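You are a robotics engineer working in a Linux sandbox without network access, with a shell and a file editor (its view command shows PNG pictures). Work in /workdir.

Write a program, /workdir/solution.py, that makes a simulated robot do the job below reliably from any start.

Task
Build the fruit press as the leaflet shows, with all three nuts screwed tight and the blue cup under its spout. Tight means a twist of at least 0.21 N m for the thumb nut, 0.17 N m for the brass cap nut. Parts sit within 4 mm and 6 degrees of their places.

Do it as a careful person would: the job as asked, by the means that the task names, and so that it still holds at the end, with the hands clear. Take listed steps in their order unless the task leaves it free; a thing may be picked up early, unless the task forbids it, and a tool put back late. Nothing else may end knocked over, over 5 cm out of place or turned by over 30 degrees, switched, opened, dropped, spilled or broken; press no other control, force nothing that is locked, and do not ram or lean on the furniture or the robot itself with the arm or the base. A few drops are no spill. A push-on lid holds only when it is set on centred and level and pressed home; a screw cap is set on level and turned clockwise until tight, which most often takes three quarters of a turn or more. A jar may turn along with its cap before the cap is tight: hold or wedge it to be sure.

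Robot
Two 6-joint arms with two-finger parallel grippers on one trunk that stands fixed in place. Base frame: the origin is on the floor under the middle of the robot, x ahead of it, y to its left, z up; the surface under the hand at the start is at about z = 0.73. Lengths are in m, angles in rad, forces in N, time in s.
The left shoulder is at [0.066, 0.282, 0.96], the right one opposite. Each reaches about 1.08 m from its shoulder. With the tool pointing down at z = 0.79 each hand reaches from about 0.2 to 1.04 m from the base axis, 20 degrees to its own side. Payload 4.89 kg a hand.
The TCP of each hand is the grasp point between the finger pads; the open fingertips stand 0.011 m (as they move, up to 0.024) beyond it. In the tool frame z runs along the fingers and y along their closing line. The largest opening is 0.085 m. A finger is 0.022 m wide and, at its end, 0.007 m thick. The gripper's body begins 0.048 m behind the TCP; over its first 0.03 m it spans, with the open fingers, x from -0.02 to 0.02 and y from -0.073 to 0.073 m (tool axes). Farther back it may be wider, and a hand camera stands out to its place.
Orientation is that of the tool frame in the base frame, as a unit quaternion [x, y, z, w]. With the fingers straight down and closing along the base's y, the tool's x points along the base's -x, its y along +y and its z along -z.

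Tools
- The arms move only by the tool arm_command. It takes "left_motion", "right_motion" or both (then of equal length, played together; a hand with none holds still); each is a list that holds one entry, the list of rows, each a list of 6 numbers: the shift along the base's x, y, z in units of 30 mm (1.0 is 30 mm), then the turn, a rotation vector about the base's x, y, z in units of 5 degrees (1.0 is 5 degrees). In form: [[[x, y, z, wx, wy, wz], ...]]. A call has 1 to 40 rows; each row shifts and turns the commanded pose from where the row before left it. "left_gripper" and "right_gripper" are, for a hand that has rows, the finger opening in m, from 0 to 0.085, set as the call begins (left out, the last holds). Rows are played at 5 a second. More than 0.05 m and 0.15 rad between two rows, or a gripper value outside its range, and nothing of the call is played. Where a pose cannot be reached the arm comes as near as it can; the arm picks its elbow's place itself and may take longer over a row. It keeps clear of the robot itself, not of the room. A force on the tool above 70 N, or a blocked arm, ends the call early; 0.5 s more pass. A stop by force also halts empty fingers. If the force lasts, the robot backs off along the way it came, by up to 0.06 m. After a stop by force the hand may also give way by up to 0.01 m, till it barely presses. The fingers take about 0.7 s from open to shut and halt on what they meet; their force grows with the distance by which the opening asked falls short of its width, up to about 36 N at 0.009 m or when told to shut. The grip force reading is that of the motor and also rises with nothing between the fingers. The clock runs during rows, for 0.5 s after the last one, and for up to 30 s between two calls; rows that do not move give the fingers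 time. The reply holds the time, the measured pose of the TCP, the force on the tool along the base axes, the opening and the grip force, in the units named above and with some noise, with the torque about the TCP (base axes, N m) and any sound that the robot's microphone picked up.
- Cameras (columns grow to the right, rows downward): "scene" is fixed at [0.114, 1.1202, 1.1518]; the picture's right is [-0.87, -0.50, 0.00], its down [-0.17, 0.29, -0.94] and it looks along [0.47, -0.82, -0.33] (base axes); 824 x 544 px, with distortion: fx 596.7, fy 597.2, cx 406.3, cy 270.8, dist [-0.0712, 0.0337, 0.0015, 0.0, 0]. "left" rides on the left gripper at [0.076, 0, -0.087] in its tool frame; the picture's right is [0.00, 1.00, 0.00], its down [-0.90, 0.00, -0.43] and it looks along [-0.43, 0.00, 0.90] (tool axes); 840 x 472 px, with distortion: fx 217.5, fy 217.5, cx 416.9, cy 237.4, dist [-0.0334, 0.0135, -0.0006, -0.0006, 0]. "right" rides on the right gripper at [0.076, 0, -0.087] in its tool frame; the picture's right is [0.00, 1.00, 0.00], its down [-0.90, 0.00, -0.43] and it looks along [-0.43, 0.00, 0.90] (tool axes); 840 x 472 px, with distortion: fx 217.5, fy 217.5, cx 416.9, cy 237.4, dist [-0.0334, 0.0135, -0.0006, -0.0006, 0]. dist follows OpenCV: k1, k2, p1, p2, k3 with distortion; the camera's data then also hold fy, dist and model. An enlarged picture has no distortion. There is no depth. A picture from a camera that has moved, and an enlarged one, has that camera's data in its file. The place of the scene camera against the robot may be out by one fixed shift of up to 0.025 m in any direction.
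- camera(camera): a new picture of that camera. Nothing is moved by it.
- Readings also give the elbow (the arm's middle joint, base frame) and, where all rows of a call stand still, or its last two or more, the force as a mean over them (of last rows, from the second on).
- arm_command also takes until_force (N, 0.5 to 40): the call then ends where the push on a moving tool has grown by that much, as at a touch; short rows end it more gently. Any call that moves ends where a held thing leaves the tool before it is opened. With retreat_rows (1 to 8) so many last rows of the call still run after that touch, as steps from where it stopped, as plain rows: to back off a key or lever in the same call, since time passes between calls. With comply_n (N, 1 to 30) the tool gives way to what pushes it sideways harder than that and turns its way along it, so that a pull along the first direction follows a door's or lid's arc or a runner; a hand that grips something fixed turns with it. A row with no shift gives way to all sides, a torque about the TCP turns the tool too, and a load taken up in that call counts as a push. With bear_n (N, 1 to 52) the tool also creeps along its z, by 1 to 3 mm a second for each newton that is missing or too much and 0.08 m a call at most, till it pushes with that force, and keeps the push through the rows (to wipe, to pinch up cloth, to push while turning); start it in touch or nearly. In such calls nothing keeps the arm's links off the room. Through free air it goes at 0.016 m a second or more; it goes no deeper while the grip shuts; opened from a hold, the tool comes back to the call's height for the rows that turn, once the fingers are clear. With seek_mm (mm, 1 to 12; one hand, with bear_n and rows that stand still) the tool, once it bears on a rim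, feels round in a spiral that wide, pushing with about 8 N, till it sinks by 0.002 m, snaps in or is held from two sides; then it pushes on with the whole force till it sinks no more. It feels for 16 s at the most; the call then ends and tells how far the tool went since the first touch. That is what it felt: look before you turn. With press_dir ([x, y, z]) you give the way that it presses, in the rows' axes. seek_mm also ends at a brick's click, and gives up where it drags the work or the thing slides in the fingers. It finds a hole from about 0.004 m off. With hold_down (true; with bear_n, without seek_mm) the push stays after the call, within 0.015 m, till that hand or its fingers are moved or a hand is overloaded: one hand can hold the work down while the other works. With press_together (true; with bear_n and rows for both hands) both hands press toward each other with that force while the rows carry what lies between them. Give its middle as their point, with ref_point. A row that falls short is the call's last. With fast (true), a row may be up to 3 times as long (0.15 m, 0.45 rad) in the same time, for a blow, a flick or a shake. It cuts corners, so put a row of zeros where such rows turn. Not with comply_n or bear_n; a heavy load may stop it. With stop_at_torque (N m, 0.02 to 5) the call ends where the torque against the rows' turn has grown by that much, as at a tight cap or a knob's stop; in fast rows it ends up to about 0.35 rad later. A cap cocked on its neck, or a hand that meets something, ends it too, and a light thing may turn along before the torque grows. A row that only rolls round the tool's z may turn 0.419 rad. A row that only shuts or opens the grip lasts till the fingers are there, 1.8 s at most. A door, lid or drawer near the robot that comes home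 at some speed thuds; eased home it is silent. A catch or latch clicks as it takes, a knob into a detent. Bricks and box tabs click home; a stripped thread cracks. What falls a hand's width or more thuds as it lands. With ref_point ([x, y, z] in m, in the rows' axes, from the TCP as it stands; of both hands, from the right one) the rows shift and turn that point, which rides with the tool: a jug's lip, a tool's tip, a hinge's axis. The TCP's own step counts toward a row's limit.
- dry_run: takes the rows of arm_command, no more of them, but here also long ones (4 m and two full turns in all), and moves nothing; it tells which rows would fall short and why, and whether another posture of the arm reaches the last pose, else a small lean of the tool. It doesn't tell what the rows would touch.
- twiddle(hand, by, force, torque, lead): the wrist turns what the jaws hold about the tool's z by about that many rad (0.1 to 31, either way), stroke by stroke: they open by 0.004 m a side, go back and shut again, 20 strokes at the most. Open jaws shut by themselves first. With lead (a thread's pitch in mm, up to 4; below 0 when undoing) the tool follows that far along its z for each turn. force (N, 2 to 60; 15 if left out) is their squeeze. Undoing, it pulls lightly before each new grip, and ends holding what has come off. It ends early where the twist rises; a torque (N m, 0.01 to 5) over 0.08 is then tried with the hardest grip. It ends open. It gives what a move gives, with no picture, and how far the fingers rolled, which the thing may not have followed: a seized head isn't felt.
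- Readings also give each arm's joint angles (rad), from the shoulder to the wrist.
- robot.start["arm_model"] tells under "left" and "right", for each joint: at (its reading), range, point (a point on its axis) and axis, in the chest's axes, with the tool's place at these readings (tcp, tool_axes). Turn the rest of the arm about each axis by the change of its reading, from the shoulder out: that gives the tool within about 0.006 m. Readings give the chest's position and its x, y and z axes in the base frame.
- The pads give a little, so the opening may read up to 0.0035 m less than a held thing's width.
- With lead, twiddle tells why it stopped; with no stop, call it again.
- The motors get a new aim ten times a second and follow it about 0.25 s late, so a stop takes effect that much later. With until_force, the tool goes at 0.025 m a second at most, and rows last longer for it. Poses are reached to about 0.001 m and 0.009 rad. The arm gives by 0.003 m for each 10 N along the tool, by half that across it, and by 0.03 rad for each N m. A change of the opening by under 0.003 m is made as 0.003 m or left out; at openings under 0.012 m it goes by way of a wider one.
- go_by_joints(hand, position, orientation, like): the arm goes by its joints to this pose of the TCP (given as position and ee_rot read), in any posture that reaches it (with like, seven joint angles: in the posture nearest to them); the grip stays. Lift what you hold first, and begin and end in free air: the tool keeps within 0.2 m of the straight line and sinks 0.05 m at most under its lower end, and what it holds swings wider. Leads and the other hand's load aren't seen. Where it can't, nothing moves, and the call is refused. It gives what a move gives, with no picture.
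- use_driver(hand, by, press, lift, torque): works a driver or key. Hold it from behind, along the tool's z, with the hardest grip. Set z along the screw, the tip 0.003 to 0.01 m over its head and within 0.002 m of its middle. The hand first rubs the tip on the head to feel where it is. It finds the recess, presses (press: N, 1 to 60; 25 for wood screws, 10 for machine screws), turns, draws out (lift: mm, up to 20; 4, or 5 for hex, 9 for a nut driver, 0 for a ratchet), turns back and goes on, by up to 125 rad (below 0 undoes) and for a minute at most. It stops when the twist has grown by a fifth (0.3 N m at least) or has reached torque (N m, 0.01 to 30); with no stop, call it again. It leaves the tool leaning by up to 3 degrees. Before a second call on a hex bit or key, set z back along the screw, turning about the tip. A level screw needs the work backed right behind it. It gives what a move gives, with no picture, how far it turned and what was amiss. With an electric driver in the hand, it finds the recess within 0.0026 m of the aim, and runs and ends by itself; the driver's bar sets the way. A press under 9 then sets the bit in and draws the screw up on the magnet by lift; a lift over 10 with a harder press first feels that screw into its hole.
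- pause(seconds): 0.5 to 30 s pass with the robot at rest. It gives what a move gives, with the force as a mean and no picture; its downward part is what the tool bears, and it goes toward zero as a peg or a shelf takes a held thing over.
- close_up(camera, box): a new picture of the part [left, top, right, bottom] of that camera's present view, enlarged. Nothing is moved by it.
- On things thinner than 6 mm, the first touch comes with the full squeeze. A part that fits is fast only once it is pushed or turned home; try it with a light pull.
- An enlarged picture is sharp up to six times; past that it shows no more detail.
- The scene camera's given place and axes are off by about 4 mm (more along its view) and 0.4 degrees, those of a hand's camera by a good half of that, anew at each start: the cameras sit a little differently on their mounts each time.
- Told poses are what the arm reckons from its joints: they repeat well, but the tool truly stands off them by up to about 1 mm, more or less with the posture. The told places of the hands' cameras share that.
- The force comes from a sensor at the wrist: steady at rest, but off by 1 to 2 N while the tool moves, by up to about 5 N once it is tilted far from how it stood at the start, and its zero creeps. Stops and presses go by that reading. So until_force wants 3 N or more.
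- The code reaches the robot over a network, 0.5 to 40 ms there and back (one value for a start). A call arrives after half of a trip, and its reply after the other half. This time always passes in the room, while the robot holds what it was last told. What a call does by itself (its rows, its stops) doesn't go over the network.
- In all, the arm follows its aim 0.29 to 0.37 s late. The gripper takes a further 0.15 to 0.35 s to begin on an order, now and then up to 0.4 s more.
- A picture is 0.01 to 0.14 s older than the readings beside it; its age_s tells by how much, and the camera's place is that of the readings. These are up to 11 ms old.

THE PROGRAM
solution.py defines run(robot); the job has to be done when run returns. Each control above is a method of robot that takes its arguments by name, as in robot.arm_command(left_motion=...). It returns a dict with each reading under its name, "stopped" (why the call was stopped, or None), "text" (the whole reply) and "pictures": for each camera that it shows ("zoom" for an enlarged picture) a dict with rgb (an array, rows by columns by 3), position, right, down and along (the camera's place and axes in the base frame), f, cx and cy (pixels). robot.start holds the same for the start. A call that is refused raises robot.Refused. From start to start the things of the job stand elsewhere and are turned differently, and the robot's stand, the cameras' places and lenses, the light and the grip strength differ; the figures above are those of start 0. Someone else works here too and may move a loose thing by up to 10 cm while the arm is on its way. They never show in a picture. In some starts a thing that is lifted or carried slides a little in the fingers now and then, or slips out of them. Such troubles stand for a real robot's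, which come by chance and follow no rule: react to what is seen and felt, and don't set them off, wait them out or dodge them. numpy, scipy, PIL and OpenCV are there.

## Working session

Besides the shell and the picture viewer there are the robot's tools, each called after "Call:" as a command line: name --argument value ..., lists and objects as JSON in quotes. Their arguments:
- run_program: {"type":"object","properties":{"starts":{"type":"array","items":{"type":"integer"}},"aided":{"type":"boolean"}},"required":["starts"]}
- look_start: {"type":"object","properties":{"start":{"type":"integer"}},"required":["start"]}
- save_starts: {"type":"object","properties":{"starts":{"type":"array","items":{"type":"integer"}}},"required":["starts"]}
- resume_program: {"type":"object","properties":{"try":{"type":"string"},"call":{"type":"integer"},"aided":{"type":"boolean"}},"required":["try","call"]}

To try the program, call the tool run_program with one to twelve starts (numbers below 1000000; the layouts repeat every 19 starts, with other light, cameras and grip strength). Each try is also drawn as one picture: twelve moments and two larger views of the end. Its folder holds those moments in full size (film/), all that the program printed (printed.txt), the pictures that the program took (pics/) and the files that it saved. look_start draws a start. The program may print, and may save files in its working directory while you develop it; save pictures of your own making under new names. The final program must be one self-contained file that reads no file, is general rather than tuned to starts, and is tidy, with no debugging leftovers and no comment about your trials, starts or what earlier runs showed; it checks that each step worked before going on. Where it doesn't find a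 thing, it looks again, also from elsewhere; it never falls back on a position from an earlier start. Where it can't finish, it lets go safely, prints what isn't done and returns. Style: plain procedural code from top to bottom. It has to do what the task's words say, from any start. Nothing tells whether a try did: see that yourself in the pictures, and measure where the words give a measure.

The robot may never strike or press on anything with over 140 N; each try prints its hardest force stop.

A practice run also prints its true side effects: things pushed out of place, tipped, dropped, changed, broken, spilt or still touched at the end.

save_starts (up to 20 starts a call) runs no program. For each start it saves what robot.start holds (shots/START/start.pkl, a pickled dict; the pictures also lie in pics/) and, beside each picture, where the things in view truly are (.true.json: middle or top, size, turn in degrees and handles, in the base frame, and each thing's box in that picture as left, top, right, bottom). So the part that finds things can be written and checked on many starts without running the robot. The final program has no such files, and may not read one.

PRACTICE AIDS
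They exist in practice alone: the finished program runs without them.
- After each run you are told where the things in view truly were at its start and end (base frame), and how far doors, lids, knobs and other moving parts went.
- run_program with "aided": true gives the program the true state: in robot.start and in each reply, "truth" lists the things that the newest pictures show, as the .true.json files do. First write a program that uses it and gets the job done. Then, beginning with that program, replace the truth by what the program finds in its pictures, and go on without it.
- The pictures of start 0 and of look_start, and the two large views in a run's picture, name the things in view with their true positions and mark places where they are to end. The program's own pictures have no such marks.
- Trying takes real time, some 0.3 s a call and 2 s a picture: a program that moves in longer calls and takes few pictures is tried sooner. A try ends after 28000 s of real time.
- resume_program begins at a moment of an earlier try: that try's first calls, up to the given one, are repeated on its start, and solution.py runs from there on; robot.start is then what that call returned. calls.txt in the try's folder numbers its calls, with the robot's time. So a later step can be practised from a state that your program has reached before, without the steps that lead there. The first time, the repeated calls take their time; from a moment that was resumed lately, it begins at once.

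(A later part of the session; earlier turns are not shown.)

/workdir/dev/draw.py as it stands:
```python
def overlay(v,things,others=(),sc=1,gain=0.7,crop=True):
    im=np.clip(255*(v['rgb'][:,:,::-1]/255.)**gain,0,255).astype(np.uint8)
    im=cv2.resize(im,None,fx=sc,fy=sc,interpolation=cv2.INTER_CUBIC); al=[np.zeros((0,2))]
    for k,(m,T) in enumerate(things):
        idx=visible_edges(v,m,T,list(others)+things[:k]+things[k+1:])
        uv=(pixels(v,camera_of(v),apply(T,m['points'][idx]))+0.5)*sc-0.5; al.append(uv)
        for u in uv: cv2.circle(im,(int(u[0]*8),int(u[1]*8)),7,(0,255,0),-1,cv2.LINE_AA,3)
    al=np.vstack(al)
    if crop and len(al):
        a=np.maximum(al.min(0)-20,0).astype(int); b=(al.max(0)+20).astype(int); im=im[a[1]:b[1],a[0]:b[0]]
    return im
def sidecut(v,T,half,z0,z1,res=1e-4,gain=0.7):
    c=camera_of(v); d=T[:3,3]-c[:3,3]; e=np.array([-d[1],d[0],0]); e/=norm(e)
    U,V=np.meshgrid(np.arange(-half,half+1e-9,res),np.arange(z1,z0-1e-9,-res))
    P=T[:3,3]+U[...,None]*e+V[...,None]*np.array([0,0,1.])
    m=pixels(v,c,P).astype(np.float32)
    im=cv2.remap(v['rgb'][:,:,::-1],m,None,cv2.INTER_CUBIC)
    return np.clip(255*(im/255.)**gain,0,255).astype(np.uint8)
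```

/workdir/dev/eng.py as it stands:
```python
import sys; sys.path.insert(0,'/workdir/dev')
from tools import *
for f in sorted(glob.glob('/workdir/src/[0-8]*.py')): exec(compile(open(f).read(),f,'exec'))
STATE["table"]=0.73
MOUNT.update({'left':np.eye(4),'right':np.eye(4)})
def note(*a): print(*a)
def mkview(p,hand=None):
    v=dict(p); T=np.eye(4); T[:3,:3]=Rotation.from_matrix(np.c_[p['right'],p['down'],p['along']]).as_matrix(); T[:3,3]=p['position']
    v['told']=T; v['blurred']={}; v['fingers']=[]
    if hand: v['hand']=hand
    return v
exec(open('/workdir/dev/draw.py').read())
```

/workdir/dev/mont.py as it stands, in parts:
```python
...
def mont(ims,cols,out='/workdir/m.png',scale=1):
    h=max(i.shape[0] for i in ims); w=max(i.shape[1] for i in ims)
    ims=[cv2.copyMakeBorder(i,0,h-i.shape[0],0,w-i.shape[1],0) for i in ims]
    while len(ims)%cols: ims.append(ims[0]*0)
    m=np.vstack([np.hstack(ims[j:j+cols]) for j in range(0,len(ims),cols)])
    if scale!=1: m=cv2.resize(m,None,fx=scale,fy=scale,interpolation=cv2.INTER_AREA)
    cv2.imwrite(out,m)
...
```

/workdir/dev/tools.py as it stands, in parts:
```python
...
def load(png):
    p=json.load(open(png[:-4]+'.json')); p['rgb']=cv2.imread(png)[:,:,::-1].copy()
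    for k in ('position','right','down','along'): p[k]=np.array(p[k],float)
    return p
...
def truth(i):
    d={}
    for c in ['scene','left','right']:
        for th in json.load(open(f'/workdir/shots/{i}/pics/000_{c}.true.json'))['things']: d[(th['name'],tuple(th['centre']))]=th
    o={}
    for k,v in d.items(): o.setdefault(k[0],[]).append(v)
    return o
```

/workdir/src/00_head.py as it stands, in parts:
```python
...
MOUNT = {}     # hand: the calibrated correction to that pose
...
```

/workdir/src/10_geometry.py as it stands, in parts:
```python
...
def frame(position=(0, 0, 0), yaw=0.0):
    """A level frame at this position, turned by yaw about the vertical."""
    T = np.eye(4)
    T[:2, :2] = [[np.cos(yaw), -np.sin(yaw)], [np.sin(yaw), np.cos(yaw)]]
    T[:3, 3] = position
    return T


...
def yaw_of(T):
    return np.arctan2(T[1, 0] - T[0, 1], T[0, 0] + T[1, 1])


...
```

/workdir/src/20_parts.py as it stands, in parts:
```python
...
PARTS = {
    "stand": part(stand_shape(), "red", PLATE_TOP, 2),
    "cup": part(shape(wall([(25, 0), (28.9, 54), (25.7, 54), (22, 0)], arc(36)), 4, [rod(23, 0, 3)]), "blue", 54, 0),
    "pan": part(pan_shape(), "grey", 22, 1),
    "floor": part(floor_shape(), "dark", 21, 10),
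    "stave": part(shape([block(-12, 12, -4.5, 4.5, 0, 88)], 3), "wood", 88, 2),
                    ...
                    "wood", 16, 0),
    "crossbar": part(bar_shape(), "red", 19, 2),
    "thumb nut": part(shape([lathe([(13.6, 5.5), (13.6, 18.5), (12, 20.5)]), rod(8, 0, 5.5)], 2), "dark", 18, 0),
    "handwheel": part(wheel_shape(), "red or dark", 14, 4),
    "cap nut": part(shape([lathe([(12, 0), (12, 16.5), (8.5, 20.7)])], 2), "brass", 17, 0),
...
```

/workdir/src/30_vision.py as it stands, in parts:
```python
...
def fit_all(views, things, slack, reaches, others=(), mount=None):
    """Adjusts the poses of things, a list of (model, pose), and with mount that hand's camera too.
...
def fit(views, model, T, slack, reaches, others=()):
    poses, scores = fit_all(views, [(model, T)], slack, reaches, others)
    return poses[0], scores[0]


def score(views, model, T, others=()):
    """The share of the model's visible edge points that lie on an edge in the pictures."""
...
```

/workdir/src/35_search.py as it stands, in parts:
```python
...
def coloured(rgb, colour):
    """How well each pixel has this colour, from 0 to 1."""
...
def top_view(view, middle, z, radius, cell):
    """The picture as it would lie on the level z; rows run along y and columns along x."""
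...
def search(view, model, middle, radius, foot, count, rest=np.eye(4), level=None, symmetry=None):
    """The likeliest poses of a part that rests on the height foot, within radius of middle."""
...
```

View /workdir/m.png

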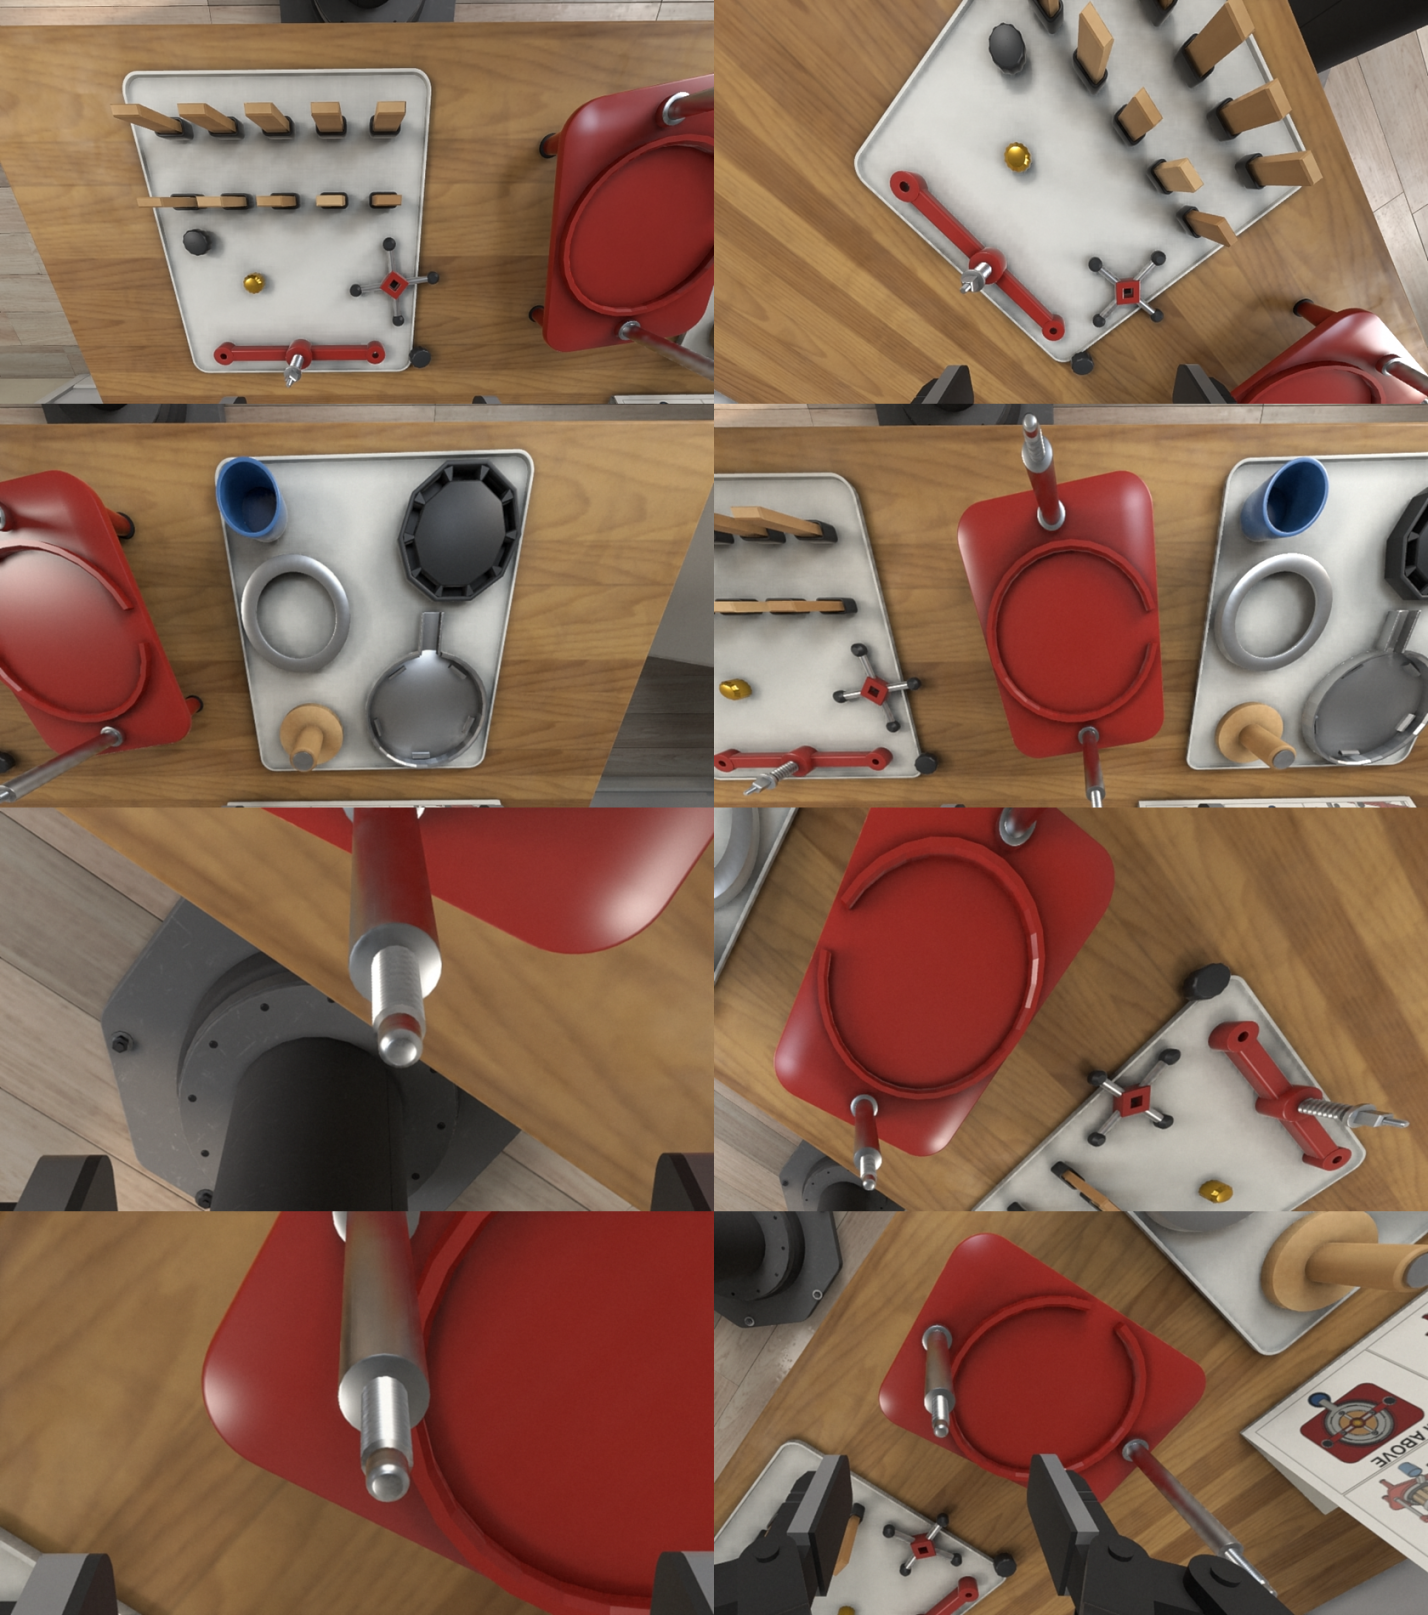

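```bash
cd /workdir; cat > dev/t_cal.py <<'E'
from eng import *
import time
for i in (0,1,13):
    D=pickle.load(open(f'/workdir/runs/009_start{i}/D.pkl','rb')); MOUNT['left']=np.eye(4)
    t=truth(i)['fruit press stand'][0]; t0=time.time()
    S=D['S'].copy(); S[2,3]=0.73
    for V in (D['cal'],D['cal']+D['left'][1:]):
        MOUNT['left']=np.eye(4)
        (T,),sc=fit_all(V,[(PARTS['stand'],S)],[.01,.01,0,0,0,.05],(0.008,0.005,0.003,0.0015,0.0007,0.0005),mount='left')
        M=MOUNT['left']
        print(i,t['centre'],np.round(T[:3,3],4),round(np.degrees(yaw_of(T)),2),np.round(sc,2),'mount',np.round(M[:3,3]*1000,2),np.round(Rotation.from_matrix(M[:3,:3]).as_rotvec()*1000,1),round(time.time()-t0,1),'flip',round(score(V,PARTS['stand'],T@frame(yaw=np.pi)),2))
    for v in D['cal']:
        T2,s=fit([v],PARTS['stand'],T,[.002,.002,0,0,0,0],(0.0015,0.0007)); print(np.round((T2-T)[:2,3]*1000,2),round(s,2),end=' ')
    print()
    if i==13: mont([overlay(v,[(PARTS['stand'],T)],crop=False) for v in D['cal'][2:6]],2)
E
cd dev; python t_cal.py
```

```text
0 [0.53, 0.254, 0.846] [0.53   0.2547 0.73  ] -169.7 [0.69] mount [-1.47  2.65 -0.88] [ 1.4  3.4 -0.9] 0.4 flip 0.68
0 [0.53, 0.254, 0.846] [0.5301 0.2541 0.73  ] -170.04 [0.7] mount [-1.03  2.68 -0.88] [1.6 0.8 4.4] 0.7 flip 0.69
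[0.07 0.1 ] 0.75 [-0.01  0.28] 0.76 [ 0.04 -0.01] 0.6 [-0.06 -0.04] 0.71 [0.18 0.08] 0.59 [ 0.13 -0.11] 0.66 [-0.16 -0.18] 0.77 [-0.09 -0.1 ] 0.72 
1 [0.671, 0.154, 0.846] [0.6706 0.1538 0.73  ] -92.79 [0.74] mount [-2.    0.38 -3.65] [-1.8 -3.7  1.4] 0.3 flip 0.72
1 [0.671, 0.154, 0.846] [0.6711 0.1538 0.73  ] -92.51 [0.74] mount [-2.39  0.41 -3.72] [-1.8 -1.5 -3. ] 0.7 flip 0.72
[-0.02  0.07] 0.67 [-0.11  0.2 ] 0.71 [0.01 0.18] 0.7 [-0.17  0.01] 0.73 [0.11 0.05] 0.81 [ 0.06 -0.12] 0.78 [-0.06 -0.15] 0.76 [-0.06 -0.03] 0.74 
13 [0.523, 0.27, 0.846] [0.522  0.2699 0.73  ] -170.37 [0.7] mount [-2.46 -0.01  2.  ] [-2.4 -0.5  1.4] 0.3 flip 0.68
13 [0.523, 0.27, 0.846] [0.522  0.2697 0.73  ] -170.46 [0.71] mount [-2.37 -0.11  2.03] [-2.8 -1.1  2.7] 0.7 flip 0.69
[ 0.18 -0.03] 0.76 [-0.08  0.16] 0.79 [ 0.11 -0.11] 0.64 [-0.32 -0.  ] 0.71 [0.09 0.14] 0.57 [-0.21 -0.17] 0.69 [0.16 0.04] 0.74 [-0.11 -0.08] 0.73 
```

View /workdir/m.png

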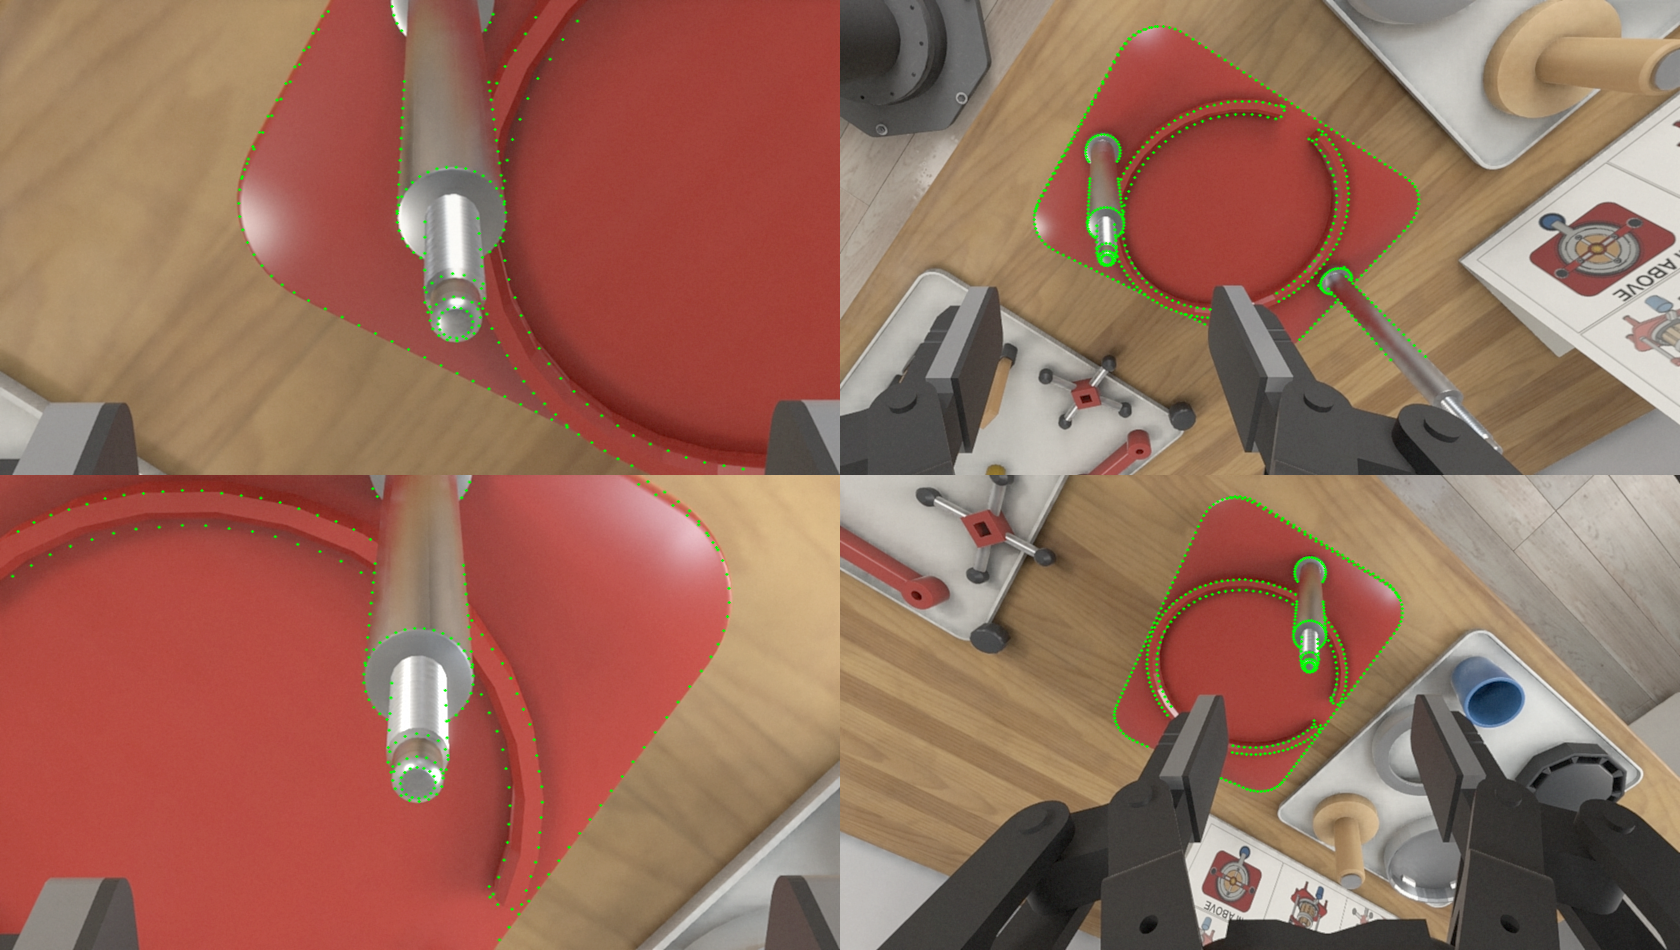

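```bash
cd /workdir; cat > dev/t_surv.py <<'E'
from eng import *
import time
for i in (0,1,13):
    D=pickle.load(open(f'/workdir/runs/009_start{i}/D.pkl','rb')); MOUNT['left']=np.eye(4)
    c=D['S'][:2,3]
    for v,spot,kinds in ((D['left'][0],c+(0,.3),dict(cup=2,pan=3,floor=2,hoop=3,plunger=2)),(D['right'][0],c+(0,-.3),{'crossbar':2,'handwheel':3,'thumb nut':5,'cap nut':3,'stave':13})):
        for k,n in kinds.items():
            t0=time.time(); o=[]
            for T,s in search(v,PARTS[k],spot,0.24,0.735,n):
                T2,s2=fit([v],PARTS[k],T,[.004,.004,.003,0,0,.1],(0.004,0.002,0.001))
                o.append('%.2f/%.2f'%(s,s2))
            print(i,k,' '.join(o),round(time.time()-t0,1))
    v=D['right'][0]
    if i==13:
        rgb,x,y,seen=top_view(v,c+(0.08,-0.3),0.752,0.14,0.0005)
        mont([rgb[:,:,::-1].astype(np.uint8)]+[np.repeat((coloured(rgb,k)*255).astype(np.uint8)[...,None],3,2) for k in ('brass','red','dark')],4,scale=0.7)
E
cd dev; python t_surv.py
```

```text
0 cup 1.13/0.73 0.42/0.16 0.1
0 pan 1.02/0.40 0.74/0.14 0.69/0.16 1.7
0 floor 0.88/0.62 0.70/0.32 0.2
0 hoop 1.00/0.40 0.82/0.17 0.81/0.17 0.1
0 plunger 0.89/0.57 0.69/0.58 0.1
0 crossbar 1.03/0.68 0.62/0.10 1.0
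0 handwheel 0.58/0.49 0.44/0.13 0.41/0.13 0.6
0 thumb nut 0.95/0.59 0.77/0.51 0.76/0.39 0.60/0.27 0.56/0.37 0.1
0 cap nut 0.37/0.65 0.1
0 stave 1.01/0.76 0.95/0.67 0.94/0.48 0.91/0.60 0.91/0.45 0.91/0.63 0.89/0.43 0.88/0.54 0.88/0.55 0.88/0.67 0.86/0.47 0.85/0.70 0.82/0.30 0.6
1 cup 1.06/0.74 0.51/0.19 0.1
1 pan 0.98/0.32 0.68/0.14 0.61/0.19 1.6
1 floor 0.90/0.66 0.73/0.27 0.2
1 hoop 0.97/0.67 0.86/0.18 0.73/0.23 0.1
1 plunger 1.03/0.63 0.60/0.62 0.1
1 crossbar 1.03/0.59 0.56/0.21 0.9
1 handwheel 0.58/0.52 0.53/0.21 0.48/0.16 0.6
1 thumb nut 0.86/0.57 0.85/0.61 0.64/0.36 0.63/0.33 0.62/0.22 0.1
1 cap nut 0.36/0.55 0.1
1 stave 1.01/0.49 1.01/0.72 1.01/0.69 0.99/0.49 0.92/0.65 0.90/0.46 0.90/0.61 0.87/0.48 0.86/0.16 0.83/0.34 0.82/0.57 0.81/0.36 0.81/0.43 0.5
13 cup 1.13/0.70 0.48/0.20 0.1
13 pan 0.97/0.42 0.75/0.19 0.69/0.13 1.6
13 floor 0.94/0.54 0.67/0.27 0.2
13 hoop 0.95/0.69 0.78/0.21 0.78/0.22 0.1
13 plunger 0.91/0.57 0.64/0.43 0.1
13 crossbar 1.03/0.68 0.63/0.13 0.9
13 handwheel 0.54/0.52 0.47/0.14 0.43/0.12 0.6
13 thumb nut 0.91/0.67 0.90/0.63 0.64/0.30 0.59/0.33 0.57/0.27 0.1
13 cap nut 0.41/0.66 0.1
13 stave 1.04/0.71 1.01/0.44 0.98/0.46 0.97/0.69 0.96/0.69 0.96/0.64 0.94/0.84 0.92/0.67 0.91/0.58 0.90/0.66 0.84/0.73 0.84/0.42 0.81/0.34 0.6
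```

View /workdir/m.png

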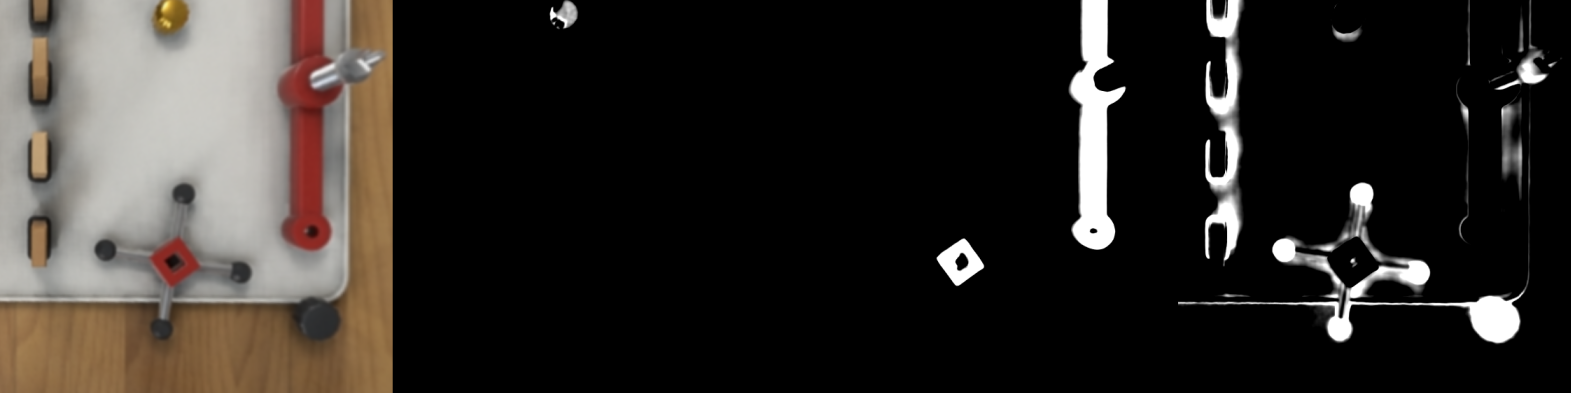

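```bash
cd /workdir; cat > dev/t_col.py <<'E'
from eng import *
ims=[]
for i in range(19):
    t=truth(i); c=np.array(t['fruit press stand'][0]['centre'][:2])
    v=mkview(load(f'/workdir/shots/{i}/pics/000_right.png'),'right')
    rgb,x,y,seen=top_view(v,c+(0.02,-0.3),0.752,0.2,0.001)
    px=rgb[seen]; w=np.median(px[px[:,2]>np.percentile(px[:,2],80)],0)
    r,g,b=np.moveaxis(np.log(rgb*w.mean()/w+6),-1,0); Y=cv2.GaussianBlur((g-b)-0.5*(r-g),(0,0),4)*seen
    k=np.unravel_index(Y.argmax(),Y.shape); m=np.hypot(x-x[k],y-y[k])<0.009
    wood=(r-b>0.4)&(r-g<0.5)&seen&(np.hypot(x-x[k],y-y[k])>0.02)
    print(i,np.round(w),'brass yel',np.round(np.percentile((g-b)[m],[15,50,85]),2),'warm',np.round(np.percentile((r-g)[m],[15,50,85]),2),'| wood yel',np.round(np.percentile((g-b)[wood],[15,50,99]),2),'warm',np.round(np.percentile((r-g)[wood],[15,50,95]),2))
    im=rgb[:,:,::-1].astype(np.uint8).copy(); cv2.circle(im,(int(k[1]),int(k[0])),20,(0,255,0)); ims.append(im)
mont(ims,5,scale=0.75)
E
cd dev; python t_col.py
```

```text
0 [167. 164. 161.] brass yel [0.69 0.88 1.05] warm [0.23 0.25 0.27] | wood yel [0.32 0.38 0.49] warm [0.24 0.26 0.33]
1 [246. 249. 241.] brass yel [0.7  0.88 1.03] warm [0.21 0.25 0.27] | wood yel [0.32 0.4  0.45] warm [0.22 0.26 0.34]
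2 [159. 168. 175.] brass yel [0.68 0.86 0.98] warm [0.22 0.25 0.26] | wood yel [0.3  0.38 0.46] warm [0.22 0.26 0.33]
3 [189. 189. 190.] brass yel [0.8  0.91 1.01] warm [0.2  0.22 0.24] | wood yel [0.27 0.34 0.42] warm [0.23 0.26 0.32]
4 [181. 179. 180.] brass yel [0.66 0.9  1.04] warm [0.21 0.25 0.27] | wood yel [0.28 0.37 0.43] warm [0.22 0.26 0.32]
5 [211. 209. 207.] brass yel [0.74 0.98 1.04] warm [0.19 0.25 0.26] | wood yel [0.3  0.37 0.43] warm [0.23 0.26 0.31]
6 [189. 176. 160.] brass yel [0.92 1.13 1.29] warm [0.23 0.31 0.35] | wood yel [0.32 0.38 0.48] warm [0.22 0.25 0.33]
7 [172. 169. 162.] brass yel [0.75 0.9  1.03] warm [0.21 0.24 0.26] | wood yel [0.32 0.37 0.43] warm [0.24 0.26 0.32]
8 [156. 161. 162.] brass yel [0.44 0.46 0.48] warm [0.28 0.3  0.31] | wood yel [0.31 0.37 0.45] warm [0.23 0.26 0.33]
9 [163. 158. 151.] brass yel [0.85 1.08 1.18] warm [0.24 0.26 0.28] | wood yel [0.29 0.39 0.47] warm [0.22 0.25 0.32]
10 [178. 183. 173.] brass yel [0.78 0.93 1.01] warm [0.2  0.24 0.27] | wood yel [0.31 0.36 0.46] warm [0.23 0.26 0.32]
11 [148. 143. 139.] brass yel [0.72 0.93 1.21] warm [0.23 0.26 0.31] | wood yel [0.28 0.38 0.46] warm [0.23 0.26 0.34]
12 [229. 210. 194.] brass yel [0.7  0.93 1.09] warm [0.22 0.25 0.26] | wood yel [0.33 0.39 0.46] warm [0.23 0.26 0.34]
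13 [181. 180. 175.] brass yel [0.79 0.94 1.09] warm [0.2  0.24 0.26] | wood yel [0.29 0.37 0.44] warm [0.23 0.26 0.31]
14 [226. 227. 226.] brass yel [0.82 0.97 1.07] warm [0.22 0.26 0.28] | wood yel [0.29 0.35 0.45] warm [0.22 0.27 0.33]
15 [200. 189. 175.] brass yel [0.69 0.91 1.13] warm [0.2  0.23 0.26] | wood yel [0.31 0.4  0.51] warm [0.23 0.27 0.35]
16 [165. 167. 168.] brass yel [0.71 0.91 1.07] warm [0.21 0.24 0.27] | wood yel [0.28 0.35 0.48] warm [0.22 0.26 0.32]
17 [214. 213. 207.] brass yel [0.68 0.92 1.03] warm [0.19 0.24 0.26] | wood yel [0.3  0.38 0.5 ] warm [0.23 0.26 0.36]
18 [200. 194. 184.] brass yel [0.81 0.99 1.16] warm [0.21 0.26 0.32] | wood yel [0.35 0.39 0.46] warm [0.25 0.28 0.35]
```

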